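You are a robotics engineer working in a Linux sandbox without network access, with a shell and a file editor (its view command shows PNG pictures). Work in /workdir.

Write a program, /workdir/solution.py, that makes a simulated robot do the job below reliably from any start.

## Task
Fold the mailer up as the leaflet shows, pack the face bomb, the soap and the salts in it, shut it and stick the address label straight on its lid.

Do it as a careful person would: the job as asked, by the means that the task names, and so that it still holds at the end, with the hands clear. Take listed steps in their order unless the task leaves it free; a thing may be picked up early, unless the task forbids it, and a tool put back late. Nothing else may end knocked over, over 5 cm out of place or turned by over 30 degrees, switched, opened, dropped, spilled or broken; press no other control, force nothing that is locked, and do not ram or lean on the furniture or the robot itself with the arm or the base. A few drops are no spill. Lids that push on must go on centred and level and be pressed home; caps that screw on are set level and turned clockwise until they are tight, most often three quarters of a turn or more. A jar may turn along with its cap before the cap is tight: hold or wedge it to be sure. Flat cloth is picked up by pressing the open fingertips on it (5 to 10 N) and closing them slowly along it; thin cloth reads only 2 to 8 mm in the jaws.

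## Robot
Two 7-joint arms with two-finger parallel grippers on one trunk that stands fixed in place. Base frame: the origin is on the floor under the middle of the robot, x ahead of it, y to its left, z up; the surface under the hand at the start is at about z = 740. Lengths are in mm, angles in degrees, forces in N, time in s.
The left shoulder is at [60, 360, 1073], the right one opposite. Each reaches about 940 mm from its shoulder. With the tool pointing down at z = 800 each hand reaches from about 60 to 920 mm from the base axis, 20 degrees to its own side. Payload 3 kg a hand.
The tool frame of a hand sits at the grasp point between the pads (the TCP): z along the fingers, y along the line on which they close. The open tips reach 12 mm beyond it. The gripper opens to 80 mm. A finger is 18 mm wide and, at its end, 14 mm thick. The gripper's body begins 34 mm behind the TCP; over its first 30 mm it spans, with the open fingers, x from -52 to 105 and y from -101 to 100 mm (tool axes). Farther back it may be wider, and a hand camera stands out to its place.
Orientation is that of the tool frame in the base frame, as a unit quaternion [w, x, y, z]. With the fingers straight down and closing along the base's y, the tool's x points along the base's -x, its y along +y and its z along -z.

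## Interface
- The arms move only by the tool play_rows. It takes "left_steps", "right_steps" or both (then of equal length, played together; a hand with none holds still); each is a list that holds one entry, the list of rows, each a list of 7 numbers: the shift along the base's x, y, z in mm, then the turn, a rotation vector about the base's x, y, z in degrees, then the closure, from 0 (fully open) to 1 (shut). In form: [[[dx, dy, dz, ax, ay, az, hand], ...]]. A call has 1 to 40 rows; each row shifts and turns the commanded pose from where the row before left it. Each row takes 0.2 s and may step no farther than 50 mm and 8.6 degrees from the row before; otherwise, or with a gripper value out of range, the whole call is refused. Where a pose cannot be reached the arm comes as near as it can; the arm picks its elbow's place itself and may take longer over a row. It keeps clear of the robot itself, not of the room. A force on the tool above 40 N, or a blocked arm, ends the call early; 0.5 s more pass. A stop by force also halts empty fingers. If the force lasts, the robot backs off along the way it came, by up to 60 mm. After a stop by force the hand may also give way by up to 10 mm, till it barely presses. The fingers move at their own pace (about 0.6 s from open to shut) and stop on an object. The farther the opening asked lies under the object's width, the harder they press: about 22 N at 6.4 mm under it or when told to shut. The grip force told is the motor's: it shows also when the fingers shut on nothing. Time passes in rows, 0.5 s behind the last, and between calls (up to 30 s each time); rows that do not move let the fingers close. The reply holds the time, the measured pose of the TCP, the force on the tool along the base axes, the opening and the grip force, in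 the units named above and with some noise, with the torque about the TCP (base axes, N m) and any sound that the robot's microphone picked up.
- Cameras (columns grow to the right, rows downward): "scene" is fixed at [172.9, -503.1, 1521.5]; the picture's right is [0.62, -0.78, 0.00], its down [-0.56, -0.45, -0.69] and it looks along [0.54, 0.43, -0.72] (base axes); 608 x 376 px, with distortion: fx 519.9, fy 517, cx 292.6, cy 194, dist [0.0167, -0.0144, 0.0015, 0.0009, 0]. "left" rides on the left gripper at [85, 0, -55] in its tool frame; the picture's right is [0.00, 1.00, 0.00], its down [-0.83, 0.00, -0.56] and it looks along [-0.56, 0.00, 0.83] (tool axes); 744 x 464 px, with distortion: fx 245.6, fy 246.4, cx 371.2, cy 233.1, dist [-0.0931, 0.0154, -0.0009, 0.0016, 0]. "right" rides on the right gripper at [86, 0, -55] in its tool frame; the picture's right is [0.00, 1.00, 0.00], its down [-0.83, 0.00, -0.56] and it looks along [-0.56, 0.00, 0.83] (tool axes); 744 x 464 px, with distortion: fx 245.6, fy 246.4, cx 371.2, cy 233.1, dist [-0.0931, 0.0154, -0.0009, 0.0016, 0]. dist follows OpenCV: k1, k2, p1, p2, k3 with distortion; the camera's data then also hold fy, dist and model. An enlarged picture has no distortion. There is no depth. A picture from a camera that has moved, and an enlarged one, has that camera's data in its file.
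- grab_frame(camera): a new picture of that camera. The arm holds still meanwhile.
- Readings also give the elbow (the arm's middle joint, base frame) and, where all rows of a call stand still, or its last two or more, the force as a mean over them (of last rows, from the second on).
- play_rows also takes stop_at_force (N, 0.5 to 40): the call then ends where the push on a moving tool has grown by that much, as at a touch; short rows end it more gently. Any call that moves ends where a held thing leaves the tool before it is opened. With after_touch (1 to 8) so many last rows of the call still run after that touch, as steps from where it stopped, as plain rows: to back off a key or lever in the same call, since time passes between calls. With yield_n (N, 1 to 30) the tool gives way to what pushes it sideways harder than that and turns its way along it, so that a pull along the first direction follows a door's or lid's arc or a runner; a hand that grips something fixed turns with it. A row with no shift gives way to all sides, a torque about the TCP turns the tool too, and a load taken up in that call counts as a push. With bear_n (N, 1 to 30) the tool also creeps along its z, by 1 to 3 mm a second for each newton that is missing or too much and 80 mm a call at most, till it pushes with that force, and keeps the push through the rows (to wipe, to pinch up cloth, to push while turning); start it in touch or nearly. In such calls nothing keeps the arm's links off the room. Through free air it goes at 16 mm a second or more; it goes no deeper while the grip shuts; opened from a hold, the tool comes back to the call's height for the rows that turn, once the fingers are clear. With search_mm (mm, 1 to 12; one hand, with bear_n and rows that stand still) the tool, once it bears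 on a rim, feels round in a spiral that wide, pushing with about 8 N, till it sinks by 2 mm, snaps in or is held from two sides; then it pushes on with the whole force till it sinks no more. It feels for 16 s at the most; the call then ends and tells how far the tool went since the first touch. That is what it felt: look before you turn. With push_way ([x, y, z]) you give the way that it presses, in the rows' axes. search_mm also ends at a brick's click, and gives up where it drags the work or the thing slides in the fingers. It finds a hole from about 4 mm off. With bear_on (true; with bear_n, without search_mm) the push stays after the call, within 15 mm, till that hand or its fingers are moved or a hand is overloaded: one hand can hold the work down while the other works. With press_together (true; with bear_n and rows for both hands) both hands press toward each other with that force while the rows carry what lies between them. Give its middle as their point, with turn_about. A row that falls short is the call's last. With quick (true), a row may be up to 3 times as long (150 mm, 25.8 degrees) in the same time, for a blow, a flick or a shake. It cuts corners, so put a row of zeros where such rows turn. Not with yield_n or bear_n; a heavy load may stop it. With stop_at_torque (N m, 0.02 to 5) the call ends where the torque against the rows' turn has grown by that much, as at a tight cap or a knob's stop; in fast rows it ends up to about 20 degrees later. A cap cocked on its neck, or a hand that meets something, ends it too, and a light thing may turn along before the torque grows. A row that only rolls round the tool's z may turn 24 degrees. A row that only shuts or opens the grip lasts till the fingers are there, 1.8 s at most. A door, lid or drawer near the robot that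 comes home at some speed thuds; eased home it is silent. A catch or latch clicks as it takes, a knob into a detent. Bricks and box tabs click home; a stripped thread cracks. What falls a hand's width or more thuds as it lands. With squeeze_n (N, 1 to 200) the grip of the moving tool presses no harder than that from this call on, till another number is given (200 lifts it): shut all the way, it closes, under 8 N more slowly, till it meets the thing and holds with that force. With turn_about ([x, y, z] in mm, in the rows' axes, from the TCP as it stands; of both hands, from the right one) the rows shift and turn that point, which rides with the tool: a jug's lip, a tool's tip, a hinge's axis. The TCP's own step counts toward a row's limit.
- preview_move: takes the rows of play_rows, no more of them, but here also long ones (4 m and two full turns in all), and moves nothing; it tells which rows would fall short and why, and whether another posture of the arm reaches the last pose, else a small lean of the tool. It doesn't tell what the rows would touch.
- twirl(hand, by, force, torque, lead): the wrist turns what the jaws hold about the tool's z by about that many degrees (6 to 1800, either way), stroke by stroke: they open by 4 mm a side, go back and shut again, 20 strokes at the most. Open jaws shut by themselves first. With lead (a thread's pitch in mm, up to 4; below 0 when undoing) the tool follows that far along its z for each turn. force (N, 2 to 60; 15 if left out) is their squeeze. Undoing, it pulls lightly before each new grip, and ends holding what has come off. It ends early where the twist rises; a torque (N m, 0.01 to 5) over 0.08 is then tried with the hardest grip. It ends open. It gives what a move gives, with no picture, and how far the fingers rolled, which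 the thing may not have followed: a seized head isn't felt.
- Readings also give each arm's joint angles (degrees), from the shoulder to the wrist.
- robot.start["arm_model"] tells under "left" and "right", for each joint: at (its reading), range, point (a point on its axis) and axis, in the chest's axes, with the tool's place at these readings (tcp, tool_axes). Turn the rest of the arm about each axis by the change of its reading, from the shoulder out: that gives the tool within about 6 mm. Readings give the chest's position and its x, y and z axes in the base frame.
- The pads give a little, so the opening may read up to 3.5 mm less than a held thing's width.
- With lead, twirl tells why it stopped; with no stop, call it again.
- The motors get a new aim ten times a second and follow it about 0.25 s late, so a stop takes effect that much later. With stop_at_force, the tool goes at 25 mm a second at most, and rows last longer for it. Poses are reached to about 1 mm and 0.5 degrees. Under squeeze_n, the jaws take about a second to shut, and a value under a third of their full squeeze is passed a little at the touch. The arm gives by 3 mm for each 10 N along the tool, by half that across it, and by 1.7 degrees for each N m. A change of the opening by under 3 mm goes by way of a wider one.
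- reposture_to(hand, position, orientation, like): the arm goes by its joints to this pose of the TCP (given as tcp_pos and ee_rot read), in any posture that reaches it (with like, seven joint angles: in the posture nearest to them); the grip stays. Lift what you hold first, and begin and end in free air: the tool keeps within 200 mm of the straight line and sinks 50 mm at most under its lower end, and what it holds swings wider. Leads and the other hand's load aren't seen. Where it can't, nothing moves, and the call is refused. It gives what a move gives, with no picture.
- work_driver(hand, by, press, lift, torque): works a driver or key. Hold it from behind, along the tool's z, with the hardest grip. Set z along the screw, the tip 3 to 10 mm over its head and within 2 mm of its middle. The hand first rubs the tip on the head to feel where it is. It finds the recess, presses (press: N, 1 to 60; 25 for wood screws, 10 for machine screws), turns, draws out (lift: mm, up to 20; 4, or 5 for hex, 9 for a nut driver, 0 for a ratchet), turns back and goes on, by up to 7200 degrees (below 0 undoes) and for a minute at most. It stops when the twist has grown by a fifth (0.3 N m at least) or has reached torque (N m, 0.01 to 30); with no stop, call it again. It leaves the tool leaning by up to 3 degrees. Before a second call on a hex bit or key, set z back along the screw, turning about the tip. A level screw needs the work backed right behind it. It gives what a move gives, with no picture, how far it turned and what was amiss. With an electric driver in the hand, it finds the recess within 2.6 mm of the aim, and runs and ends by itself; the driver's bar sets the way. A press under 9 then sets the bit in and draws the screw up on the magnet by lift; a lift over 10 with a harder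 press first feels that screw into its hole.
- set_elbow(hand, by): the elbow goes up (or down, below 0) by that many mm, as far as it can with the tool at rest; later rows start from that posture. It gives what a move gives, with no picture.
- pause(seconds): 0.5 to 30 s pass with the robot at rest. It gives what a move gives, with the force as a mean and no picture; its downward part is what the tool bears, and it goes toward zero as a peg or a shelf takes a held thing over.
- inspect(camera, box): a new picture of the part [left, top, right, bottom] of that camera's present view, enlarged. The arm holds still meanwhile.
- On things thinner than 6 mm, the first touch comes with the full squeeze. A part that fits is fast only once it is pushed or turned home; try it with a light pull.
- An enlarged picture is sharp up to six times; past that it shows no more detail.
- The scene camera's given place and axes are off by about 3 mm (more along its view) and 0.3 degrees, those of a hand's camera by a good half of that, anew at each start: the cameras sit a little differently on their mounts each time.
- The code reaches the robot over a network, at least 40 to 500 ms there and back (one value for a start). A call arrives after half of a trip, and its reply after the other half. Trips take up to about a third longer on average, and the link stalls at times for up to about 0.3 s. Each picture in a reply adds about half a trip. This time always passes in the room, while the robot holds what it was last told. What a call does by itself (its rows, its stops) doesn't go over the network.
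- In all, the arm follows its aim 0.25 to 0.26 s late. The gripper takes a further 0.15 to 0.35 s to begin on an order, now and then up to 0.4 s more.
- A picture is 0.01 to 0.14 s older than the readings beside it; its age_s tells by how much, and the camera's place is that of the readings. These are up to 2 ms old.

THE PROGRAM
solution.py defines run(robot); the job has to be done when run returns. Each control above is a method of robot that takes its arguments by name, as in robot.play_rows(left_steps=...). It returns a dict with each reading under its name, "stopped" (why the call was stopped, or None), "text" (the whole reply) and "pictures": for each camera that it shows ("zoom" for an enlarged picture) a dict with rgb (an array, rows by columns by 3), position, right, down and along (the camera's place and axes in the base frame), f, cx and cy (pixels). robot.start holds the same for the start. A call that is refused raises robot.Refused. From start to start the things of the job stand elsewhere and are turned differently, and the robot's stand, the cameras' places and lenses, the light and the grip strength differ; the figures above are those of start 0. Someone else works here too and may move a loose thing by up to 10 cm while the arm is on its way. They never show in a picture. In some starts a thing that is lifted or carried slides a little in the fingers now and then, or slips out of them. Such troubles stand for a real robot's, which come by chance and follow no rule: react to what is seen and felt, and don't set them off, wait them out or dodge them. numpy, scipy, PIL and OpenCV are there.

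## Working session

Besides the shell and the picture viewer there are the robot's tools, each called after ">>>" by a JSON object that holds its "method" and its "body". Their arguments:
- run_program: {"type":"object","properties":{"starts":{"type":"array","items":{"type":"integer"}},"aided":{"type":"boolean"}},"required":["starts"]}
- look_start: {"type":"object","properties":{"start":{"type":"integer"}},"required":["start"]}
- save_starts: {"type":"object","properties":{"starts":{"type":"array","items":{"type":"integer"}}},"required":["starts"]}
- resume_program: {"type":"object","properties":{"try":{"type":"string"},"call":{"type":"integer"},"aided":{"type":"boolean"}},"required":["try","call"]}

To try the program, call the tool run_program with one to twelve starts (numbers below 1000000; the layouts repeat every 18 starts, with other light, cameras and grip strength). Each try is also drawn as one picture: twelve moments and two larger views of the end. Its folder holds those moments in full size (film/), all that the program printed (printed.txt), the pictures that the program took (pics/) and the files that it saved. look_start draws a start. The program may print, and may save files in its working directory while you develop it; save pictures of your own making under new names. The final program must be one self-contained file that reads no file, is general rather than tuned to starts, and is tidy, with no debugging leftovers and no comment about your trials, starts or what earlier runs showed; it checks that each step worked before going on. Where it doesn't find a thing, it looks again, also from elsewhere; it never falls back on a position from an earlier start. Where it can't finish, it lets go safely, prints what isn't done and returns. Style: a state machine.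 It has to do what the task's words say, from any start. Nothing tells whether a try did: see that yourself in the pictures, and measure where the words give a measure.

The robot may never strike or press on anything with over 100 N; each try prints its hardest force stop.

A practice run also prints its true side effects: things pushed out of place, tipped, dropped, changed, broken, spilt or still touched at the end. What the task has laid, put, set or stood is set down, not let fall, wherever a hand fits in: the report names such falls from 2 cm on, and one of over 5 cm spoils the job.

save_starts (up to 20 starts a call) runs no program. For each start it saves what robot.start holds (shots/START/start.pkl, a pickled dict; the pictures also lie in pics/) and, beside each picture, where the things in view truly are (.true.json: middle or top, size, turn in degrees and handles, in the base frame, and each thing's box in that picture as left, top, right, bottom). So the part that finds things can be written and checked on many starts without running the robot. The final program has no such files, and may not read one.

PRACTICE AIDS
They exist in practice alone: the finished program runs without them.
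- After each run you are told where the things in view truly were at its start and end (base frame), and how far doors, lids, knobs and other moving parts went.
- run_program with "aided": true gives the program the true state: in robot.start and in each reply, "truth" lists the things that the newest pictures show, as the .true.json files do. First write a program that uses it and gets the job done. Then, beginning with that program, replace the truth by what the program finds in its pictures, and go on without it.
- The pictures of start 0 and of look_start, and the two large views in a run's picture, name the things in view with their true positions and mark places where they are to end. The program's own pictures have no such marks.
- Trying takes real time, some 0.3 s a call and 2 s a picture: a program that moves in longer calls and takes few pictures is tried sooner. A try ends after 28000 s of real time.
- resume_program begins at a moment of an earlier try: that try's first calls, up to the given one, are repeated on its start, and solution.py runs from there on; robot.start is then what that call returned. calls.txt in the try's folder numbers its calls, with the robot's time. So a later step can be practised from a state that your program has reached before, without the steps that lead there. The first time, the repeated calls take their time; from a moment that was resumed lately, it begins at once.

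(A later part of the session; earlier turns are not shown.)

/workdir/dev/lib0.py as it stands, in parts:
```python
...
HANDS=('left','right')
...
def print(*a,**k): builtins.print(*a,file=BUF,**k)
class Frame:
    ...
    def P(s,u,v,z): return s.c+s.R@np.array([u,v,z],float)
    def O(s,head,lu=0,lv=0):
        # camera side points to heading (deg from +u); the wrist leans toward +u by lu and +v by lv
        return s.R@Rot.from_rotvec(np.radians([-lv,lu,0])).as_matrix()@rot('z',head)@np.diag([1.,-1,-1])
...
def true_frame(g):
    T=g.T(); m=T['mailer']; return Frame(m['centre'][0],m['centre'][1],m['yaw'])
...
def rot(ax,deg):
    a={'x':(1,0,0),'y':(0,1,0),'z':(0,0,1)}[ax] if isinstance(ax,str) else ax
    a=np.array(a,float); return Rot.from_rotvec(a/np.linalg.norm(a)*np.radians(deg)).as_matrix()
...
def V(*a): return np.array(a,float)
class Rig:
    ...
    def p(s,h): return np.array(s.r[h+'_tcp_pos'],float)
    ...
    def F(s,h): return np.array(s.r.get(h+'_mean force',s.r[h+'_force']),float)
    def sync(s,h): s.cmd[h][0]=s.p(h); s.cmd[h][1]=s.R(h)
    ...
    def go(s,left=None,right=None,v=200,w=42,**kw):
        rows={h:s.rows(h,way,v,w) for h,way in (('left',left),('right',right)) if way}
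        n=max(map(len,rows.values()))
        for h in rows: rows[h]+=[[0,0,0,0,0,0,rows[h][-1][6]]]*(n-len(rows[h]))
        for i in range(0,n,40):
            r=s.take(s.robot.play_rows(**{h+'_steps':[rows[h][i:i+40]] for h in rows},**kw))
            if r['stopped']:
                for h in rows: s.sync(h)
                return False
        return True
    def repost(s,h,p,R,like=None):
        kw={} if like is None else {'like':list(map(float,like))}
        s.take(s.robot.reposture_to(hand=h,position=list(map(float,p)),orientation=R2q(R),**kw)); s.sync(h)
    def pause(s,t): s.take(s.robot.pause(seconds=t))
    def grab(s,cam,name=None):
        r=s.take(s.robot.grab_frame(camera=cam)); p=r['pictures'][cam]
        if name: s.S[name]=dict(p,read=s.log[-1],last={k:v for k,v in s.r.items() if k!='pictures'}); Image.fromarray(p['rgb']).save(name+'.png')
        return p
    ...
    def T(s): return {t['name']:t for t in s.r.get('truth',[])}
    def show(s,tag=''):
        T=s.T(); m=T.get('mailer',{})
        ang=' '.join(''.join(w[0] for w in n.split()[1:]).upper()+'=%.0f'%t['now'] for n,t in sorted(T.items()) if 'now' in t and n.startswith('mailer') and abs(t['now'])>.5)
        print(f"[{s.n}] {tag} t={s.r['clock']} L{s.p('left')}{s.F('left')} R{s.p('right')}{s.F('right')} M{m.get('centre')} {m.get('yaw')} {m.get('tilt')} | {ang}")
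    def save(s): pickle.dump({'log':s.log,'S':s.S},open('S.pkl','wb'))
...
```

View /workdir/pics/m.png

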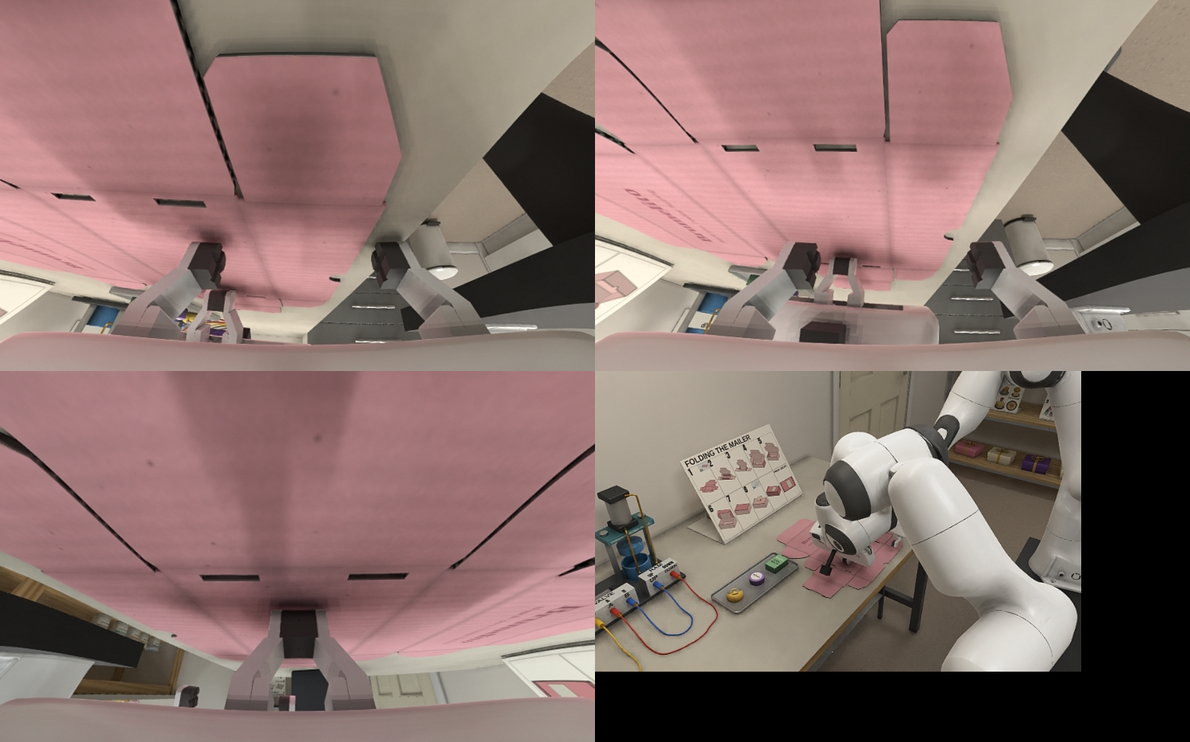

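```bash
cd /workdir/dev && cat > e2.py <<'E'
H=[(None,None,None,1)]
def main(g):
    M=Frame(587.3,-70.4,-88.5)
    L=M.O(180,-20); R=M.O(0,0,-3)
    g.go(left=[(M.P(-60,0,100),L,0),(M.P(-60,0,22),L,0)],right=[(M.P(70,-80,100),R,80),(M.P(70,-80,22),R,80)]); g.show('above')
    g.grab('right')
    g.go(right=[(M.P(70,-80,5),)],v=5,stop_at_force=2); g.show('touch R')
    z=g.p('right')[2]-740+0.5
    g.go(left=[(M.P(-60,0,10),)],v=10); g.show('press')
    g.go(right=[(M.P(70,-80,z),),(None,None,None,3)]); g.show('off')
    for v in (-75,-73,-72,-71,-70,-69,-68):
        g.go(H,[(M.P(70,v,z),),(None,None,None,3)],v=10); g.show('v%d'%v)
        if abs(g.F('right')[0])>3: break
    r=-(v-40)-54
    for a in (3,6,10,15,20,30,40):
        t=np.radians(a)
        g.go(H,[(M.P(70,-54-r*np.cos(t)+40,z+r*np.sin(t)),),(None,None,None,3)],v=15); g.show('a%d'%a)
    g.grab('right','r1');g.show()
E
./mk lib0.py e2.py
```

```text
(no output)
```

>>> {"method": "run_program", "body": {"starts": [2], "aided": true}}

```text
start 2: the program ran to its end; ended at 30 s after 20 calls; force stops 0; side effects: order box is still touched; picture: runs/007_start2/film.png
truly, at the start (base frame, mm): mailer middle [587.0, -70.0, 741.0], turned -89.0 degrees; face bomb middle [751.0, 298.0, 756.0], turned 121.0 degrees; mailer inside top [591.0, -70.0, 743.0], turned -89.0 degrees; soap middle [749.0, 213.0, 754.0], turned 179.0 degrees; salts middle [747.0, 128.0, 755.0], turned 179.0 degrees; address label middle [622.0, -423.0, 815.0], turned -57.0 degrees; label feeder middle [658.0, -400.0, 777.0], turned -57.0 degrees; mailer right inner wall middle [592.0, -262.0, 741.0], turned to 0.0 degrees (shut 90.0, open 0.0); mailer right wall top middle [591.0, -230.0, 741.0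], turned to 0.0 degrees (shut 90.0, open 0.0); mailer right outer wall middle [590.0, -198.0, 741.0], turned to -0.0 degrees (shut 90.0, open 0.0); mailer left inner wall middle [582.0, 121.0, 741.0], turned to 0.0 degrees (shut 90.0, open 0.0); mailer right front ear middle [509.0, -191.0, 741.0], turned to -0.0 degrees (shut 90.0, open 0.0); mailer left wall top middle [583.0, 89.0, 741.0], turned to 0.0 degrees (shut 90.0, open 0.0); mailer right back ear middle [672.0, -187.0, 741.0], turned to 0.0 degrees (shut 90.0, open 0.0); mailer left outer wall middle [584.0, 57.0, 741.0], turned to -0.0 degrees (shut 90.0, open 0.0); mailer left front ear middle [502.0, 46.0, 741.0], turned to -0.0 degrees (shut 90.0, open 0.0)
truly, at the end (base frame, mm): mailer middle [590.0, -71.0, 741.0], turned -87.0 degrees; face bomb middle [751.0, 298.0, 756.0], turned 121.0 degrees; mailer inside top [594.0, -71.0, 743.0], turned -87.0 degrees; soap middle [749.0, 213.0, 754.0], turned 179.0 degrees; salts middle [747.0, 128.0, 755.0], turned 179.0 degrees; mailer left outer wall middle [584.0, 56.0, 742.0], turned to 0.0 degrees (shut 90.0, open 0.0); mailer right front ear middle [514.0, -193.0, 742.0], turned to -0.0 degrees (shut 90.0, open 0.0); mailer front wall middle [507.0, -75.0, 742.0], turned to 0.1 degrees (shut 90.0, open 0.0); mailer right outer wall middle [596.0, -199.0, 741.0], turned to -0.0 degrees (shut 90.0, open 0.0); mailer left back ear middle [666.0, 51.0, 742.0], turned to 0.0 degrees (shut 90.0, open 0.0); mailer back wall middle [673.0, -68.0, 741.0], turned to 0.0 degrees (shut 90.0, open 0.0); mailer left wall top middle [583.0, 88.0, 742.0], turned to -0.0 degrees (shut 90.0, open 0.0); mailer left front ear middle [503.0, 43.0, 742.0], turned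 to 0.0 degrees (shut 90.0, open 0.0); mailer right wall top middle [597.0, -231.0, 741.0], turned to -0.0 degrees (shut 90.0, open 0.0); mailer left inner wall middle [581.0, 120.0, 742.0], turned to -0.0 degrees (shut 90.0, open 0.0); mailer right inner wall middle [599.0, -263.0, 742.0], turned to -0.0 degrees (shut 90.0, open 0.0)
truly, parts that move: mailer right inner wall turns from 90 (shut) to 0 (open) degrees: 0 at the start, 0 to 0 on the way, -0 at the end; mailer right wall top turns from 90 (shut) to 0 (open) degrees: 0 at the start, 0 to 0 on the way, -0 at the end; mailer right outer wall turns from 90 (shut) to 0 (open) degrees: -0 at the start, -0 to -0 on the way, -0 at the end; mailer left inner wall turns from 90 (shut) to 0 (open) degrees: 0 at the start, 0 to 0 on the way, -0 at the end; mailer right front ear turns from 90 (shut) to 0 (open) degrees: -0 at the start, -0 to -0 on the way, -0 at the end; mailer left wall top turns from 90 (shut) to 0 (open) degrees: 0 at the start, 0 to 0 on the way, -0 at the end; mailer right back ear turns from 90 (shut) to 0 (open) degrees: 0 at the start, 0 to 0 on the way, 0 at the end; mailer left outer wall turns from 90 (shut) to 0 (open) degrees: -0 at the start, -0 to -0 on the way, 0 at the end
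```

```bash
cd /workdir; ./last
```

```text
/workdir/runs/007_start2
[1] above t=3.3 L[588.2 -10.5 762.4][-0.6 -0.7 -0.4] R[ 509.3 -142.4  760.6][-0.2 -0.6  0.4] M[587.0, -70.0, 741.0] -89.0 0 | 
   STOP 3 stopped in row 8 (right hand): the force on the tool changed by as much as was asked; the commanded pose now lies on the row's line, as far along as the tool got
[3] touch R t=5.7 L[587.8 -10.6 762.5][-0.7  0.2  0.2] R[ 509.8 -142.9  755.4][-0.4 -1.1  0.1] M[587.0, -70.0, 741.0] -89.0 0 | 
[4] press t=7.4 L[588.6 -11.6 757.4][-2.4  1.8 13.5] R[ 509.6 -142.9  755.6][-0.7 -0.1  1. ] M[588.0, -71.0, 741.0] -88.0 0 | 
[5] off t=8.8 L[588.6 -11.6 757.4][-2.4  1.8 13.5] R[ 508.5 -142.5  755.8][-0.1 -0.  -0.1] M[588.0, -71.0, 741.0] -89.0 0 | 
[6] v-75 t=10.6 L[588.6 -11.6 757.4][-2.7  1.5 13.5] R[ 513.2 -141.9  756.6][-0.1 -0.1 -0.1] M[588.0, -71.0, 741.0] -89.0 0 | 
[7] v-73 t=11.9 L[588.6 -11.6 757.4][-2.6  1.7 13.2] R[ 515.9 -141.8  757. ][-0.1 -0.1  0.1] M[588.0, -71.0, 741.0] -89.0 0 | 
[8] v-72 t=13.3 L[588.7 -11.6 757.4][-2.6  1.7 13.4] R[ 517.  -142.1  756.1][-0.1  0.  -0.2] M[588.0, -71.0, 741.0] -89.0 0 | 
[9] v-71 t=14.7 L[588.7 -11.6 757.4][-2.2  1.5 13.3] R[ 517.3 -141.3  756.3][-1.5 -0.   0.1] M[588.0, -71.0, 741.0] -88.0 0 | 
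[10] v-70 t=16.1 L[589.  -11.7 757.4][-1.4  1.2 13. ] R[ 518.3 -141.8  756.7][-1.6 -0.3 -0.1] M[589.0, -71.0, 741.0] -88.0 0 | 
[11] v-69 t=17.4 L[589.4 -11.7 757.3][-0.4  0.8 12.7] R[ 519.4 -141.7  756.1][-2.2 -0.1 -0.1] M[589.0, -71.0, 741.0] -88.0 0 | 
[12] v-68 t=18.8 L[589.6 -11.7 757.3][-0.4  0.7 12.4] R[ 519.9 -141.2  756.1][-1.8  0.2 -0.1] M[590.0, -71.0, 741.0] -88.0 0 | 
[13] a3 t=20.1 L[589.6 -11.7 757.3][-0.1  0.8 12.4] R[ 520.8 -141.5  758.3][ 0.1 -0.2  0.1] M[590.0, -71.0, 741.0] -87.0 0 | 
[14] a6 t=21.5 L[589.6 -11.7 757.3][-0.6  0.7 12.4] R[ 520.6 -141.5  761.1][-0.4  0.1  0.2] M[590.0, -71.0, 741.0] -87.0 0 | 
[15] a10 t=23.1 L[589.6 -11.7 757.3][-0.3  0.8 12.7] R[ 521.6 -141.8  765. ][-0.1 -0.1  0.2] M[590.0, -71.0, 741.0] -87.0 0 | 
[16] a15 t=24.6 L[589.6 -11.7 757.3][-0.   0.7 12.6] R[ 522.9 -141.9  770.1][-0.   0.1  0.1] M[590.0, -71.0, 741.0] -87.0 0 | 
[17] a20 t=26.2 L[589.7 -11.7 757.3][-0.2  0.6 12.4] R[ 523.2 -142.5  773.7][0.1 0.1 0.3] M[590.0, -71.0, 741.0] -87.0 0 | 
[18] a30 t=28.2 L[589.7 -11.7 757.3][-0.1  0.7 12.4] R[ 527.7 -142.   783. ][-0.1 -0.  -0. ] M[590.0, -71.0, 741.0] -87.0 0 | 
[19] a40 t=30.2 L[589.7 -11.7 757.3][-0.5  0.6 12.4] R[ 533.  -142.2  790.6][-0.  -0.1  0.1] M[590.0, -71.0, 741.0] -87.0 0 | 
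[20]  t=30.2 L[589.7 -11.7 757.3][-0.5  0.6 12.4] R[ 533.  -142.2  790.6][-0.  -0.1  0.1] M[590.0, -71.0, 741.0] -87.0 0 | 
```

```bash
cd /workdir/dev && cat > e2.py <<'E'
W=(None,None,None,3)
def main(g):
    M=Frame(587.3,-70.4,-88.5)
    R=M.O(0,15); L=M.O(-90,-3)
    g.go(right=[(M.P(20,0,100),R,70),(M.P(20,0,22),R,70)],left=[(M.P(-186,0,100),L,80),(M.P(-186,0,22),L,80)]); g.show('above')
    g.grab('left','l0')
    g.go(left=[(M.P(-186,0,5),)],v=5,stop_at_force=2); g.show('touch')
    z=g.p('left')[2]-740
    g.go(right=[(M.P(20,0,8),)],v=10); g.show('press')
    for u in (-181,-180,-179,-178,-177,-176,-175):
        g.go([(M.P(u,0,z),),W],v=10); g.show('u%d'%u)
        if abs(g.F('left')[1])>4: break
    r=-(u-40)-98
    for a in (1,2,4,6,10,15,20,25,30):
        t=np.radians(a)
        g.go([(M.P(-98-r*np.cos(t)+40,0,z+r*np.sin(t)),),W],v=15); g.show('a%d'%a)
    g.grab('left','l1');g.show()
E
./mk lib0.py e2.py
```

```text
(no output)
```

>>> {"method": "run_program", "body": {"starts": [2], "aided": true}}

```text
start 2: the program ran to its end; ended at 31 s after 19 calls; force stops 0; side effects: order box is still touched; picture: runs/008_start2/film.png
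truly, at the start (base frame, mm): mailer middle [587.0, -70.0, 741.0], turned -89.0 degrees; face bomb middle [751.0, 298.0, 756.0], turned 121.0 degrees; mailer inside top [591.0, -70.0, 743.0], turned -89.0 degrees; soap middle [749.0, 213.0, 754.0], turned 179.0 degrees; salts middle [747.0, 128.0, 755.0], turned 179.0 degrees; address label middle [622.0, -423.0, 815.0], turned -57.0 degrees; label feeder middle [658.0, -400.0, 777.0], turned -57.0 degrees; mailer right inner wall middle [592.0, -262.0, 741.0], turned to 0.0 degrees (shut 90.0, open 0.0); mailer right wall top middle [591.0, -230.0, 741.0], turned to 0.0 degrees (shut 90.0, open 0.0); mailer right outer wall middle [590.0, -198.0, 741.0], turned to -0.0 degrees (shut 90.0, open 0.0); mailer left inner wall middle [582.0, 121.0, 741.0], turned to 0.0 degrees (shut 90.0, open 0.0); mailer right front ear middle [509.0, -191.0, 741.0], turned to -0.0 degrees (shut 90.0, open 0.0); mailer left wall top middle [583.0, 89.0, 741.0], turned to 0.0 degrees (shut 90.0, open 0.0); mailer right back ear middle [672.0, -187.0, 741.0], turned to 0.0 degrees (shut 90.0, open 0.0); mailer left outer wall middle [584.0, 57.0, 741.0], turned to -0.0 degrees (shut 90.0, open 0.0); mailer left front ear middle [502.0, 46.0, 741.0], turned to -0.0 degrees (shut 90.0, open 0.0)
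truly, at the end (base frame, mm): mailer middle [588.0, -70.0, 741.0], turned -88.0 degrees; face bomb middle [751.0, 298.0, 756.0], turned 121.0 degrees; mailer inside top [592.0, -70.0, 743.0], turned -88.0 degrees; soap middle [749.0, 213.0, 754.0], turned 179.0 degrees; salts middle [747.0, 128.0, 755.0], turned 179.0 degrees; mailer left wall top middle [584.0, 89.0, 742.0], turned to 0.5 degrees (shut 90.0, open 0.0); mailer left inner wall middle [583.0, 121.0, 742.0], turned to 0.7 degrees (shut 90.0, open 0.0); mailer left outer wall middle [584.0, 57.0, 741.0], turned to 0.0 degrees (shut 90.0, open 0.0); mailer back wall middle [671.0, -68.0, 741.0], turned to 0.0 degrees (shut 90.0, open 0.0); mailer front wall middle [505.0, -73.0, 741.0], turned to 0.0 degrees (shut 90.0, open 0.0); mailer right outer wall middle [591.0, -198.0, 741.0], turned to 0.0 degrees (shut 90.0, open 0.0); mailer left front ear middle [503.0, 46.0, 742.0], turned to 0.0 degrees (shut 90.0, open 0.0); mailer left back ear middle [666.0, 50.0, 742.0], turned to 0.0 degrees (shut 90.0, open 0.0); mailer right back ear middle [673.0, -187.0, 741.0], turned to 0.0 degrees (shut 90.0, open 0.0); mailer right front ear middle [509.0, -191.0, 742.0], turned to 0.0 degrees (shut 90.0, open 0.0); mailer lid middle [752.0, -66.0, 742.0], turned to -0.0 degrees (shut 90.0, open 0.0)
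truly, parts that move: mailer right inner wall turns from 90 (shut) to 0 (open) degrees: 0 at the start, 0 to 0 on the way, 0 at the end; mailer right wall top turns from 90 (shut) to 0 (open) degrees: 0 at the start, 0 to 0 on the way, 0 at the end; mailer right outer wall turns from 90 (shut) to 0 (open) degrees: -0 at the start, -0 to -0 on the way, 0 at the end; mailer left inner wall turns from 90 (shut) to 0 (open) degrees: 0 at the start, 0 to 2.9 on the way, 0.7 at the end; mailer right front ear turns from 90 (shut) to 0 (open) degrees: -0 at the start, -0 to -0 on the way, 0 at the end; mailer left wall top turns from 90 (shut) to 0 (open) degrees: 0 at the start, 0 to 3.2 on the way, 0.5 at the end; mailer right back ear turns from 90 (shut) to 0 (open) degrees: 0 at the start, 0 to 0 on the way, 0 at the end; mailer left outer wall turns from 90 (shut) to 0 (open) degrees: -0 at the start, -0 to 3 on the way, 0 at the end
```

```bash
cd /workdir; ./last 2 0.8 l0 l1
```

```text
/workdir/runs/008_start2
[1] above t=3.5 L[581.3 114.9 762.6][-0.7 -0.8 -0.5] R[588.3 -92.2 760.7][-1.4 -0.5 -0.6] M[587.0, -70.0, 741.0] -89.0 0 | 
   STOP 3 stopped in row 9 (left hand): the force on the tool changed by as much as was asked; the commanded pose now lies on the row's line, as far along as the tool got
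[3] touch t=6.2 L[582.1 115.1 755.3][-0.1  0.1  0.5] R[587.9 -92.3 760.8][-1.2 -0.5 -0.4] M[587.0, -70.0, 741.0] -89.0 0 | 
[4] press t=8.2 L[581.8 115.2 755.6][-0.5  0.1  0.7] R[588.3 -92.1 757. ][-6.9 -1.4 21.9] M[587.0, -70.0, 741.0] -89.0 0 | 
[5] u-181 t=9.9 L[582.9 111.  755.8][0.1 0.1 0.1] R[588.3 -92.1 757. ][-6.2 -1.3 22.1] M[587.0, -70.0, 741.0] -89.0 0 | 
[6] u-180 t=11.3 L[583.3 110.3 756.1][-0.3 -0.1  0.1] R[588.3 -92.1 757. ][-6.2 -1.4 22.1] M[587.0, -70.0, 741.0] -88.0 0 | 
[7] u-179 t=12.7 L[582.7 109.3 755.4][-0.7  1.9 -0.2] R[588.4 -92.1 757. ][-6.  -1.4 22.1] M[587.0, -70.0, 741.0] -88.0 0 | 
[8] u-178 t=14.1 L[582.8 109.3 755.6][-1.   2.9 -0. ] R[588.4 -92.1 757. ][-5.9 -1.3 21.8] M[587.0, -70.0, 741.0] -88.0 0 | 
[9] u-177 t=15.5 L[582.9 109.2 755.6][-0.6  5.5  0.1] R[588.4 -92.2 757. ][-5.5 -1.4 22. ] M[588.0, -70.0, 741.0] -89.0 0 | 
[10] a1 t=16.8 L[583.1 109.  758. ][-0.7  5.6  0.3] R[588.5 -92.2 757. ][-5.7 -1.7 21.8] M[588.0, -70.0, 741.0] -89.0 0 | LOW=1
[11] a2 t=18.2 L[583.3 108.7 759.3][-0.2  5.2 -0.1] R[588.5 -92.2 757. ][-5.6 -1.1 21.8] M[588.0, -70.0, 741.0] -89.0 0 | LOW=2
[12] a4 t=19.8 L[583.3 108.6 763.5][-0.5  5.2  0.5] R[588.6 -92.2 757. ][-5.4 -1.5 22.1] M[588.0, -71.0, 741.0] -89.0 0 | LIW=2 LOW=2 LWT=2
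[13] a6 t=21.3 L[583.  108.3 767.7][0.3 3.9 0.2] R[588.6 -92.2 757. ][-5.6 -1.4 22.1] M[588.0, -71.0, 741.0] -89.0 0 | LIW=3 LOW=3 LWT=3
[14] a10 t=23.1 L[583.8 104.8 776.4][0.1 0.  0.2] R[588.7 -92.3 757. ][-5.2 -1.2 22. ] M[588.0, -71.0, 741.0] -89.0 0 | LIW=1
[15] a15 t=25.1 L[583.7 102.3 785.6][-0.1  0.1  0. ] R[588.7 -92.2 757. ][-5.1 -1.5 21.6] M[588.0, -71.0, 741.0] -89.0 0 | LIW=1
[16] a20 t=27.0 L[583.1  99.1 796.1][ 0.  -0.2 -0. ] R[588.7 -92.2 757. ][-4.9 -1.2 21.9] M[588.0, -71.0, 741.0] -88.0 0 | LIW=1
[17] a25 t=29.0 L[583.1  94.9 805.6][-0.1 -0.2  0.2] R[588.8 -92.2 757. ][-5.  -1.2 21.5] M[588.0, -71.0, 741.0] -88.0 0 | LIW=1
[18] a30 t=31.0 L[583.1  91.1 815.1][ 0.  -0.1  0.1] R[588.8 -92.2 757. ][-5.2 -1.3 21.7] M[588.0, -70.0, 741.0] -88.0 0 | LIW=1
[19]  t=31.0 L[583.1  91.1 815.1][ 0.  -0.1  0.1] R[588.8 -92.2 757. ][-5.2 -1.3 21.7] M[588.0, -70.0, 741.0] -88.0 0 | LIW=1
```

```bash
cd /workdir/dev && cat > e3.py <<'E'
W=(None,None,None,3)
def main(g):
    M=true_frame(g)
    R=M.O(90,0,25); L=M.O(-90)
    g.go(right=[(M.P(0,42,100),R,70),(M.P(0,42,22),R,70)],left=[(M.P(30,-128,100),L,0),(M.P(30,-128,20),L,0)]); g.show('above')
    g.grab('left','l0')
    g.go(left=[(M.P(30,-128,5),)],v=5,stop_at_force=2); g.show('touch')
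    z=g.p('left')[2]-740
    g.go(right=[(M.P(0,42,8),)],v=10); g.show('press')
    for v in np.arange(-122,-115,1.):
        g.go([(M.P(30,v,z),),W],v=10); g.show('v%d'%v)
        if abs(g.F('left')[1])>4: break
    pre=v+121
    def at(a,out=0,d=None):
        t=np.radians(a)
        if a<=90:
            r=58-pre*(a<60)
            if d is None: d=np.interp(a,[50,80],[0,8])
            return (M.P(30,-54-r*np.cos(t)-1.5*np.sin(t)-9-out,z+1.5+r*np.sin(t)-1.5*np.cos(t)-d),)
        return (M.P(30,-54-50*np.cos(t)-1.5*np.sin(t)-9-out,z+1.5+50*np.sin(t)-1.5*np.cos(t)),)
    a0=0
    for a in (2,5,10,15,20,30,45,60,75,90):
        g.go([at(x) for x in np.linspace(a0,a,4)[1:]]+[W],v=25); g.show('a%d'%a); a0=a
    for a in (85,80,70,60,50):
        g.go([at(a,0,8),W],v=25); g.show('back%d'%a)
    g.go([at(40,5,8),W],v=25); g.show('free'); g.pause(5); g.show('5s'); g.pause(20); g.show('25s')
    for top in (90,110,130,150):
        g.go([at(x,0,8) for x in np.arange(50,top+1,10)]+[W],v=50); g.show('top%d'%top)
        g.go([at(x,0,8) for x in np.arange(top-10,49,-10)]+[at(40,5,8),W],v=50); g.show('free')
    g.pause(10);g.show()
    g.grab('left','l1');g.show()
E
./mk lib0.py e3.py
```

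```text
(no output)
```

>>> {"method": "run_program", "body": {"starts": [12], "aided": true}}

```text
start 12: the program ran to its end; ended at 123 s after 36 calls; force stops 0; side effects: order box is still touched; picture: runs/009_start12/film.png
truly, at the start (base frame, mm): mailer middle [636.0, -55.0, 741.0], turned -176.0 degrees; face bomb middle [535.0, 331.0, 756.0], turned 130.0 degrees; mailer inside top [636.0, -59.0, 743.0], turned -176.0 degrees; soap middle [547.0, 247.0, 754.0], turned -172.0 degrees; salts middle [560.0, 163.0, 755.0], turned -172.0 degrees; address label middle [655.0, -390.0, 815.0], turned -110.0 degrees; mailer right lid wing middle [539.0, -227.0, 741.0], turned to 0.0 degrees (shut 90.0, open 0.0); mailer right back ear middle [523.0, -144.0, 741.0], turned to 0.0 degrees (shut 90.0, open 0.0); mailer lid middle [647.0, -219.0, 741.0], turned to -0.0 degrees (shut 90.0, open 0.0); mailer tuck flap middle [652.0, -296.0, 741.0], turned to -0.0 degrees (shut 90.0, open 0.0); mailer back wall middle [641.0, -138.0, 741.0], turned to -0.0 degrees (shut 90.0, open 0.0); label feeder middle [695.0, -404.0, 777.0], turned -110.0 degrees; mailer right outer wall middle [508.0, -63.0, 741.0], turned to -0.0 degrees (shut 90.0, open 0.0); order pan middle [547.0, 247.0, 745.0], turned -172.0 degrees; mailer right wall top middle [476.0, -66.0, 741.0], turned to 0.0 degrees (shut 90.0, open 0.0); mailer right inner wall middle [444.0, -68.0, 741.0], turned to 0.0 degrees (shut 90.0, open 0.0)
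truly, at the end (base frame, mm): mailer middle [638.0, -54.0, 741.0], turned -176.0 degrees; face bomb middle [535.0, 331.0, 756.0], turned 130.0 degrees; mailer inside top [638.0, -58.0, 743.0], turned -176.0 degrees; soap middle [547.0, 247.0, 754.0], turned -172.0 degrees; salts middle [560.0, 163.0, 755.0], turned -172.0 degrees; mailer back wall middle [644.0, -137.0, 741.0], turned to 0.0 degrees (shut 90.0, open 0.0); mailer front wall middle [632.0, 28.0, 742.0], turned to 1.2 degrees (shut 90.0, open 0.0); mailer right front ear middle [514.0, 19.0, 742.0], turned to -0.0 degrees (shut 90.0, open 0.0); mailer lid middle [649.0, -218.0, 742.0], turned to -0.0 degrees (shut 90.0, open 0.0); mailer right back ear middle [525.0, -144.0, 742.0], turned to 0.0 degrees (shut 90.0, open 0.0); mailer left back ear middle [762.0, -128.0, 742.0], turned to 0.0 degrees (shut 90.0, open 0.0); mailer right outer wall middle [511.0, -63.0, 742.0], turned to 0.0 degrees (shut 90.0, open 0.0); mailer left outer wall middle [765.0, -45.0, 742.0], turned to 0.0 degrees (shut 90.0, open 0.0); mailer right wall top middle [478.0, -65.0, 742.0], turned to -0.0 degrees (shut 90.0, open 0.0); mailer left lid wing middle [757.0, -211.0, 742.0], turned to -0.0 degrees (shut 90.0, open 0.0); mailer left wall top middle [797.0, -43.0, 742.0], turned to -0.0 degrees (shut 90.0, open 0.0)
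truly, parts that move: mailer right lid wing turns from 90 (shut) to 0 (open) degrees: 0 at the start, 0 to 0 on the way, 0 at the end; mailer right back ear turns from 90 (shut) to 0 (open) degrees: 0 at the start, 0 to 0 on the way, 0 at the end; mailer lid turns from 90 (shut) to 0 (open) degrees: -0 at the start, -0 to -0 on the way, -0 at the end; mailer tuck flap turns from 90 (shut) to 0 (open) degrees: -0 at the start, -0 to -0 on the way, -0 at the end; mailer back wall turns from 90 (shut) to 0 (open) degrees: -0 at the start, -0 to -0 on the way, 0 at the end; mailer right outer wall turns from 90 (shut) to 0 (open) degrees: -0 at the start, -0 to -0 on the way, 0 at the end; mailer right wall top turns from 90 (shut) to 0 (open) degrees: 0 at the start, 0 to 0 on the way, -0 at the end; mailer right inner wall turns from 90 (shut) to 0 (open) degrees: 0 at the start, 0 to 0 on the way, 0 at the end
```

```bash
cd /workdir; ./last 2 0.8 l0 l1
```

```text
/workdir/runs/009_start12
[1] above t=3.6 L[596.9  70.1 761.9][ 0.5  1.  -0.2] R[637.8 -95.7 763.2][-0.1  1.3  0.7] M[636.0, -55.0, 741.0] -176.0 0 | 
   STOP 3 stopped in row 11 (left hand): the force on the tool changed by as much as was asked; the commanded pose now lies on the row's line, as far along as the tool got
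[3] touch t=7.6 L[597.4  70.4 752.6][0.5 0.  0.3] R[637.6 -95.8 761.9][-0.4  0.2  0. ] M[636.0, -55.0, 741.0] -176.0 0 | 
[4] press t=10.0 L[597.1  70.4 752.9][ 0.3 -0.1 -0.5] R[638.4 -95.9 757.7][-6.9 -1.3 20.3] M[636.0, -54.0, 741.0] -176.0 0 | 
[5] v-122 t=12.2 L[597.1  64.7 752.8][ 0.4 -0.1 -0.2] R[638.5 -95.9 757.7][-6.8 -1.6 19.1] M[636.0, -54.0, 741.0] -176.0 0 | 
[6] v-121 t=13.9 L[597.6  64.  752.5][-0.3  0.9  0.2] R[638.6 -95.9 757.7][-6.7 -1.4 19.1] M[636.0, -54.0, 741.0] -176.0 0 | 
[7] v-120 t=15.7 L[597.6  64.  752.6][ 0.6  3.1 -0.1] R[638.7 -95.9 757.7][-6.5 -1.8 19.5] M[636.0, -54.0, 741.0] -176.0 0 | 
[8] v-119 t=17.5 L[597.7  63.8 752.6][-0.6  4.7  0.7] R[638.8 -95.9 757.7][-5.8 -1.6 19.2] M[637.0, -54.0, 741.0] -176.0 0 | 
[9] a2 t=19.7 L[597.8  63.9 753.9][ 1.   3.  -0.7] R[638.9 -96.  757.7][-6.  -1.4 19.1] M[637.0, -55.0, 741.0] -176.0 0 | FW=1
[10] a5 t=21.9 L[597.9  63.7 756.5][-0.3  3.3 -0.2] R[638.8 -95.8 757.5][-5.7 -1.5 19.1] M[637.0, -55.0, 741.0] -176.0 0 | FW=1
[11] a10 t=24.0 L[598.1  62.2 762.1][-0.3  0.1 -0.1] R[638.9 -95.8 757.5][-5.3 -1.4 19.2] M[637.0, -55.0, 741.0] -176.0 0 | FW=1
[12] a15 t=26.2 L[597.5  60.3 766.5][-0.2 -0.1  0.1] R[639.  -95.8 757.5][-5.1 -1.2 18.8] M[637.0, -55.0, 741.0] -176.0 0 | FW=1
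[13] a20 t=28.4 L[597.3  59.6 771.4][-0.1  0.  -0.1] R[639.  -95.8 757.5][-5.1 -1.6 18.7] M[637.0, -55.0, 741.0] -176.0 0 | FW=1
[14] a30 t=30.6 L[597.7  54.3 780.5][-0.1 -0.1  0. ] R[639.1 -95.8 757.5][-4.7 -1.3 18.6] M[637.0, -55.0, 741.0] -176.0 0 | FW=1
[15] a45 t=32.8 L[598.7  46.7 792.9][ 0.   0.  -0.1] R[639.1 -95.8 757.5][-4.9 -1.3 18.9] M[637.0, -55.0, 741.0] -176.0 0 | FW=1
[16] a60 t=35.0 L[599.5  35.7 801.1][-0.2  0.1  0.4] R[639.2 -95.7 757.5][-4.8 -0.9 18.7] M[637.0, -55.0, 741.0] -176.0 0 | FW=1
[17] a75 t=37.1 L[600.7  22.1 803. ][-0.  -0.1  0.1] R[639.3 -95.7 757.5][-4.3 -1.1 18.3] M[637.0, -54.0, 741.0] -176.0 0 | FW=1
[18] a90 t=39.7 L[600.7   7.8 804.8][0.1 0.2 0.2] R[639.3 -95.7 757.5][-4.3 -0.9 18.4] M[637.0, -54.0, 741.0] -176.0 0 | FW=1
[19] back85 t=41.7 L[601.2  11.8 804. ][0.1 0.1 0.4] R[639.3 -95.7 757.5][-4.  -1.3 18.4] M[637.0, -54.0, 741.0] -176.0 0 | FW=1
[20] back80 t=43.7 L[600.6  17.8 803.1][0.  0.1 0.2] R[639.4 -95.9 757.5][-4.1 -1.1 18.4] M[637.0, -54.0, 741.0] -176.0 0 | FW=1
[21] back70 t=45.8 L[599.7  26.7 800.4][-0.   0.1 -0.1] R[639.4 -95.9 757.5][-4.  -0.8 18.3] M[637.0, -54.0, 741.0] -176.0 0 | FW=1
[22] back60 t=48.0 L[599.8  35.1 795.4][-0.2  0.1  0.2] R[639.5 -95.9 757.5][-3.7 -1.  18.2] M[637.0, -54.0, 741.0] -176.0 0 | FW=1
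[23] back50 t=50.2 L[599.3  42.5 788. ][0.1 0.1 0.1] R[639.5 -95.9 757.5][-3.6 -1.  18.4] M[637.0, -54.0, 741.0] -176.0 0 | FW=1
[24] free t=52.4 L[597.7  54.6 780.5][ 0.1  0.2 -0.4] R[639.5 -95.9 757.5][-3.8 -0.9 18.2] M[637.0, -54.0, 741.0] -176.0 0 | FW=1
[25] 5s t=58.4 L[597.7  54.6 780.5][0.1 0.1 0.1] R[639.6 -95.8 757.5][-3.4 -0.8 18.3] M[637.0, -54.0, 741.0] -176.0 0 | FW=1
[26] 25s t=79.4 L[597.7  54.5 780.5][ 0.  -0.1  0.1] R[639.9 -95.8 757.5][-3.  -0.6 18. ] M[638.0, -54.0, 741.0] -176.0 0 | FW=1
[27] top90 t=83.0 L[601.2   7.9 803.1][-0.2 -0.1  0.2] R[639.9 -95.8 757.5][-2.9 -0.2 17.7] M[638.0, -54.0, 741.0] -176.0 0 | FW=1
[28] free t=86.6 L[598.1  54.8 781. ][ 0.   0.1 -0.2] R[639.9 -95.8 757.5][-2.6 -0.4 18.1] M[638.0, -54.0, 741.0] -176.0 0 | FW=1
[29] top110 t=90.5 L[602.6 -10.  800.8][ 0.1  0.1 -0.1] R[640.  -95.8 757.4][-2.4 -0.2 17.8] M[638.0, -54.0, 741.0] -176.0 0 | FW=1
[30] free t=94.5 L[598.5  54.9 780.6][ 0.2  0.  -0.2] R[640.  -95.8 757.4][-2.6 -0.5 17.9] M[638.0, -54.0, 741.0] -176.0 0 | FW=1
   > 31 left hand out of reach, approached as far as the arm can: row 13 (row 13: the arm would meet the other arm; short by 4.0 mm and 0.0 degrees)
[31] top130 t=98.1 L[602.  -13.9 799.5][-0.4 -0.1  0.6] R[640.  -95.8 757.4][-1.8  0.5 17.5] M[638.0, -54.0, 741.0] -176.0 0 | FW=1
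[32] free t=102.5 L[596.8  65.8 787.2][0.1 0.1 0.1] R[640.  -95.8 757.4][-2.5 -0.1 17.9] M[638.0, -54.0, 741.0] -176.0 0 | FW=1
   > 33 left hand out of reach, approached as far as the arm can: row 15 (row 15: the arm would meet the other arm; short by 8.0 mm and 0.0 degrees)
[33] top150 t=106.4 L[602.1 -13.9 799.3][ 0.1 -0.5  0.6] R[640.1 -95.8 757.5][-3.4 -0.4 17.2] M[638.0, -54.0, 741.0] -176.0 0 | FW=1
[34] free t=111.2 L[595.8  76.4 798.1][ 0.3  0.  -0.2] R[640.1 -95.8 757.4][-2.  -0.4 17.5] M[638.0, -54.0, 741.0] -176.0 0 | FW=1
[35]  t=122.2 L[595.8  76.4 798.1][-0.   0.  -0.1] R[640.1 -95.7 757.4][-2.  -0.3 17.6] M[638.0, -54.0, 741.0] -176.0 0 | FW=1
[36]  t=122.2 L[595.8  76.4 798.1][-0.   0.  -0.1] R[640.1 -95.7 757.4][-2.  -0.3 17.6] M[638.0, -54.0, 741.0] -176.0 0 | FW=1
```

```bash
cd /workdir/dev && python3 - <<'E'
s=open('lib0.py').read()
s=s.replace("""            if r['stopped']:
                for h in rows: s.sync(h)
                return False""","""            if r['stopped']:
                for h in HANDS: s.sync(h)
                return False
            short=[h for h in rows if h+' hand out of reach' in r['text']]
            if short:
                for h in short: s.sync(h)
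                return False""")
s=s.replace("    def show(s,tag=''):","    def ang(s,n): return s.T().get('mailer '+n,{}).get('now',np.nan)\n    def show(s,tag=''):")
s=s.replace("""M{m.get('centre')} {m.get('yaw')} {m.get('tilt')} |""","""M{np.array(m.get('centre',[]),int)}{m.get('yaw')} {m.get('tilt')} |""")
open('lib0.py','w').write(s)
E
cat > e3.py <<'E'
W=(None,None,None,3)
def main(g):
    M=true_frame(g)
    R=M.O(90,0,35)
    g.go(right=[(M.P(0,46,100),R,70),(M.P(0,46,22),R,70)],left=[(M.P(30,-128,100),M.O(-90),0)]); g.show('above')
    g.grab('left')
    g.go(right=[(M.P(0,46,7),)],v=20); g.show('press')
    ok=False
    for name,L,w,c,pre in (('side',M.O(-90),0,V(-8.7,0,12.2),4),('edge20',M.O(-70)@rot('x',3),80,V(-8.7,40,12.2),3),('edge20',M.O(-70)@rot('x',3),80,V(-8.7,40,12.2),5),('edge45',M.O(-45)@rot('x',3),80,V(-8.7,40,12.2),4)):
        off=L@c; print(name,M.R.T@off,M.R.T@L@(c*V(1,-1,1)))
        z0=0.5 if w==0 else 1.2
        def at(a,out=0,d=None):
            t=np.radians(a)
            if a<=90:
                r=58-pre*np.interp(a,[40,60],[1,0])
                if d is None: d=np.interp(a,[50,80],[0,8])
                return (M.P(30,-54-r*np.cos(t)-1.5*np.sin(t)-out,z0+1.5+r*np.sin(t)-1.5*np.cos(t)-d)-off,L,w)
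            return (M.P(30,-54-50*np.cos(t)-1.5*np.sin(t)-out,z0+1.5+50*np.sin(t)-1.5*np.cos(t))-off,L,w)
        g.go([(at(0,10)[0]+V(0,0,20),L,w)]); g.go([at(0,10),W],v=30); g.show('down')
        g.go([at(0),W],v=10); g.show('in')
        a0=0
        for a in (3,10,20,30,45,60,75,90):
            g.go([at(x) for x in np.linspace(a0,a,4)[1:]]+[W],v=25); g.show('a%d'%a); a0=a
            if a>5 and g.ang('front wall')<a*.5: break
        else: ok=True;break
    if not ok: return
    for a in (85,80,70,60,50):
        g.go([at(a,0,8),W],v=25); g.show('back%d'%a)
    g.go([(g.cmd['left'][0]+V(0,0,40),)]); g.show('up')
    L=M.O(-90,0,-15);w=0;off=L@V(-8.7,0,12.2)
    g.go([at(90,50,-20),at(40,5,8),W]); g.show('free'); g.pause(5); g.show('5s')
    for top in (90,110,130):
        g.go([at(x,0,8) for x in np.arange(50,top+1,10)]+[W],v=50); g.show('top%d'%top)
        g.go([at(x,0,8) for x in np.arange(top-10,49,-10)]+[at(40,5,8),W],v=50); g.show('free')
    g.pause(10);g.show()
E
./mk lib0.py e3.py
```

```text
(no output)
```

>>> {"method": "run_program", "body": {"starts": [12], "aided": true}}

```text
start 12: the program ran to its end; ended at 56 s after 25 calls; force stops 0; side effects: order box is still touched; order box lid is still touched; picture: runs/010_start12/film.png
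truly, at the start (base frame, mm): mailer middle [636.0, -55.0, 741.0], turned -176.0 degrees; face bomb middle [535.0, 331.0, 756.0], turned 130.0 degrees; mailer inside top [636.0, -59.0, 743.0], turned -176.0 degrees; soap middle [547.0, 247.0, 754.0], turned -172.0 degrees; salts middle [560.0, 163.0, 755.0], turned -172.0 degrees; address label middle [655.0, -390.0, 815.0], turned -110.0 degrees; mailer right lid wing middle [539.0, -227.0, 741.0], turned to 0.0 degrees (shut 90.0, open 0.0); mailer right back ear middle [523.0, -144.0, 741.0], turned to 0.0 degrees (shut 90.0, open 0.0); mailer lid middle [647.0, -219.0, 741.0], turned to -0.0 degrees (shut 90.0, open 0.0); mailer tuck flap middle [652.0, -296.0, 741.0], turned to -0.0 degrees (shut 90.0, open 0.0); mailer back wall middle [641.0, -138.0, 741.0], turned to -0.0 degrees (shut 90.0, open 0.0); label feeder middle [695.0, -404.0, 777.0], turned -110.0 degrees; mailer right outer wall middle [508.0, -63.0, 741.0], turned to -0.0 degrees (shut 90.0, open 0.0); order pan middle [547.0, 247.0, 745.0], turned -172.0 degrees; mailer right wall top middle [476.0, -66.0, 741.0], turned to 0.0 degrees (shut 90.0, open 0.0); mailer right inner wall middle [444.0, -68.0, 741.0], turned to 0.0 degrees (shut 90.0, open 0.0)
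truly, at the end (base frame, mm): mailer middle [637.0, -56.0, 741.0], turned -176.0 degrees; face bomb middle [535.0, 331.0, 756.0], turned 130.0 degrees; mailer inside top [637.0, -60.0, 743.0], turned -176.0 degrees; soap middle [547.0, 247.0, 754.0], turned -172.0 degrees; salts middle [560.0, 163.0, 755.0], turned -172.0 degrees; mailer back wall middle [643.0, -139.0, 741.0], turned to 0.0 degrees (shut 90.0, open 0.0); mailer right front ear middle [513.0, 16.0, 742.0], turned to 0.0 degrees (shut 90.0, open 0.0); mailer front wall middle [631.0, 26.0, 742.0], turned to 1.2 degrees (shut 90.0, open 0.0); mailer right outer wall middle [510.0, -66.0, 742.0], turned to 0.3 degrees (shut 90.0, open 0.0); mailer lid middle [649.0, -220.0, 742.0], turned to -0.0 degrees (shut 90.0, open 0.0); mailer left back ear middle [761.0, -129.0, 742.0], turned to 0.1 degrees (shut 90.0, open 0.0); mailer right back ear middle [525.0, -147.0, 742.0], turned to 0.2 degrees (shut 90.0, open 0.0); mailer right wall top middle [478.0, -68.0, 742.0], turned to -0.0 degrees (shut 90.0, open 0.0); mailer left outer wall middle [764.0, -47.0, 742.0], turned to 0.3 degrees (shut 90.0, open 0.0); mailer right inner wall middle [446.0, -71.0, 742.0], turned to -0.0 degrees (shut 90.0, open 0.0); mailer left lid wing middle [757.0, -213.0, 742.0], turned to 0.0 degrees (shut 90.0, open 0.0)
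truly, parts that move: mailer right lid wing turns from 90 (shut) to 0 (open) degrees: 0 at the start, 0 to 0 on the way, 0 at the end; mailer right back ear turns from 90 (shut) to 0 (open) degrees: 0 at the start, 0 to 0.2 on the way, 0.2 at the end; mailer lid turns from 90 (shut) to 0 (open) degrees: -0 at the start, -0.1 to -0 on the way, -0 at the end; mailer tuck flap turns from 90 (shut) to 0 (open) degrees: -0 at the start, -0 to -0 on the way, -0 at the end; mailer back wall turns from 90 (shut) to 0 (open) degrees: -0 at the start, -0 to 3.2 on the way, 0 at the end; mailer right outer wall turns from 90 (shut) to 0 (open) degrees: -0 at the start, -0 to 0.6 on the way, 0.3 at the end; mailer right wall top turns from 90 (shut) to 0 (open) degrees: 0 at the start, 0 to 0 on the way, -0 at the end; mailer right inner wall turns from 90 (shut) to 0 (open) degrees: 0 at the start, 0 to 0 on the way, -0 at the end
```

```bash
cd /workdir; ./last
```

```text
/workdir/runs/010_start12
[1] above t=3.7 L[597.3  72.2 840.9][ 0.8  0.9 -0.6] R[639.4 -99.9 762.2][ 0.1  0.9 -0.4] M[636 -55 741]-176.0 0 | 
[3] press t=6.2 L[596.2  71.9 841.7][0.5 0.  0.2] R[639.6 -99.8 757.6][-8.5  0.6 26. ] M[636 -55 741]-176.0 0 | 
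side [ -0.    8.7 -12.2] [ -0.    8.7 -12.2]
[5] down t=10.8 L[596.6  70.5 753.5][0.2 0.  0.4] R[639.8 -99.9 757.6][-7.1  0.7 25.9] M[636 -55 741]-176.0 0 | 
[6] in t=13.6 L[598.2  63.2 752.7][0.1 7.  0.1] R[ 640.  -100.4  757.7][-5.8 -0.5 25.7] M[636 -55 741]-176.0 0 | 
[7] a3 t=15.7 L[598.5  63.1 754.1][-0.7  6.7 -0.4] R[ 640.  -100.5  757.7][-5.4 -0.8 25.6] M[636 -55 741]-176.0 0 | FW=1
[8] a10 t=17.9 L[598.4  62.4 760.8][ 0.3  7.8 -0.8] R[ 640.2 -100.7  757.8][-5.3 -0.9 25.9] M[636 -55 742]-176.0 1 | BW=1 FW=5
[9] a20 t=20.2 L[598.6  61.3 770.4][-1.   8.7 -0.7] R[ 640.5 -101.2  758.2][-5.4 -1.9 26.7] M[636 -56 744]-176.0 3 | BW=3 FW=8 ROW=1
edge20 [-39.9  -5.3 -14.3] [ 35.2  22.1 -10.1]
[11] down t=24.9 L[558.9  54.4 756.1][ 0.1 -0.   0.2] R[ 640.8 -101.1  757.8][-3.8 -1.1 25.4] M[637 -56 741]-176.0 0 | 
[12] in t=27.7 L[559.8  45.4 755.2][-0.6  3.8  0.2] R[ 640.8 -101.1  757.8][-3.7 -1.3 25.1] M[637 -56 741]-176.0 0 | 
[13] a3 t=29.9 L[559.5  43.4 759. ][-0.   0.1  0. ] R[ 640.9 -101.2  757.8][-3.5 -1.  25.3] M[637 -56 741]-176.0 0 | FW=1
[14] a10 t=32.1 L[559.4  42.5 765. ][-0.1 -0.2  0. ] R[ 640.9 -101.1  757.8][-3.3 -1.3 25.4] M[637 -56 741]-176.0 0 | FW=1
edge20 [-39.9  -5.3 -14.3] [ 35.2  22.1 -10.1]
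[16] down t=35.7 L[558.4  50.6 757. ][ 0.1 -0.2 -0.1] R[ 641.  -101.1  757.8][-3.6 -1.3 25.3] M[637 -56 741]-176.0 0 | FW=1
[17] in t=38.4 L[559.4  44.6 755.1][-1.6  8.8  0.1] R[ 641.  -101.2  757.8][-2.8 -1.4 25.2] M[637 -56 741]-176.0 0 | 
[18] a3 t=40.6 L[559.5  44.6 758.2][ 0.3  7.3 -0.9] R[ 641.2 -101.1  757.9][-3.4 -1.6 25.3] M[637 -56 742]-176.0 0 | FW=3
[19] a10 t=42.8 L[559.5  43.9 763.1][-1.   8.8 -1. ] R[ 641.3 -101.3  758. ][-2.8 -1.7 25.1] M[637 -56 742]-176.0 1 | BW=1 FW=5
[20] a20 t=44.9 L[559.6  38.5 775.2][-0.1  0.   0. ] R[ 641.3 -101.4  757.9][-2.9 -1.6 24.9] M[637 -56 741]-176.0 0 | 
edge45 [-33.9 -21.6 -14.3] [ 22.5  34.8 -10.1]
[22] down t=49.0 L[565.3  35.2 757.6][-0.1 -0.1  0.1] R[ 641.4 -101.4  757.9][-2.5 -1.4 25.1] M[637 -56 741]-176.0 0 | 
[23] in t=51.8 L[566.5  28.6 755.6][ 1.4  5.7 -0. ] R[ 641.4 -101.4  757.9][-2.7 -1.6 24.8] M[637 -56 741]-176.0 0 | 
[24] a3 t=54.0 L[566.2  28.3 757.9][-0.3  5.  -0.2] R[ 641.4 -101.4  757.9][-2.8 -1.8 25.2] M[637 -56 741]-176.0 0 | FW=2
[25] a10 t=56.2 L[565.7  24.9 765.3][ 0.2  0.1 -0.1] R[ 641.4 -101.4  757.9][-2.3 -1.7 24.5] M[637 -56 741]-176.0 0 | FW=1
```

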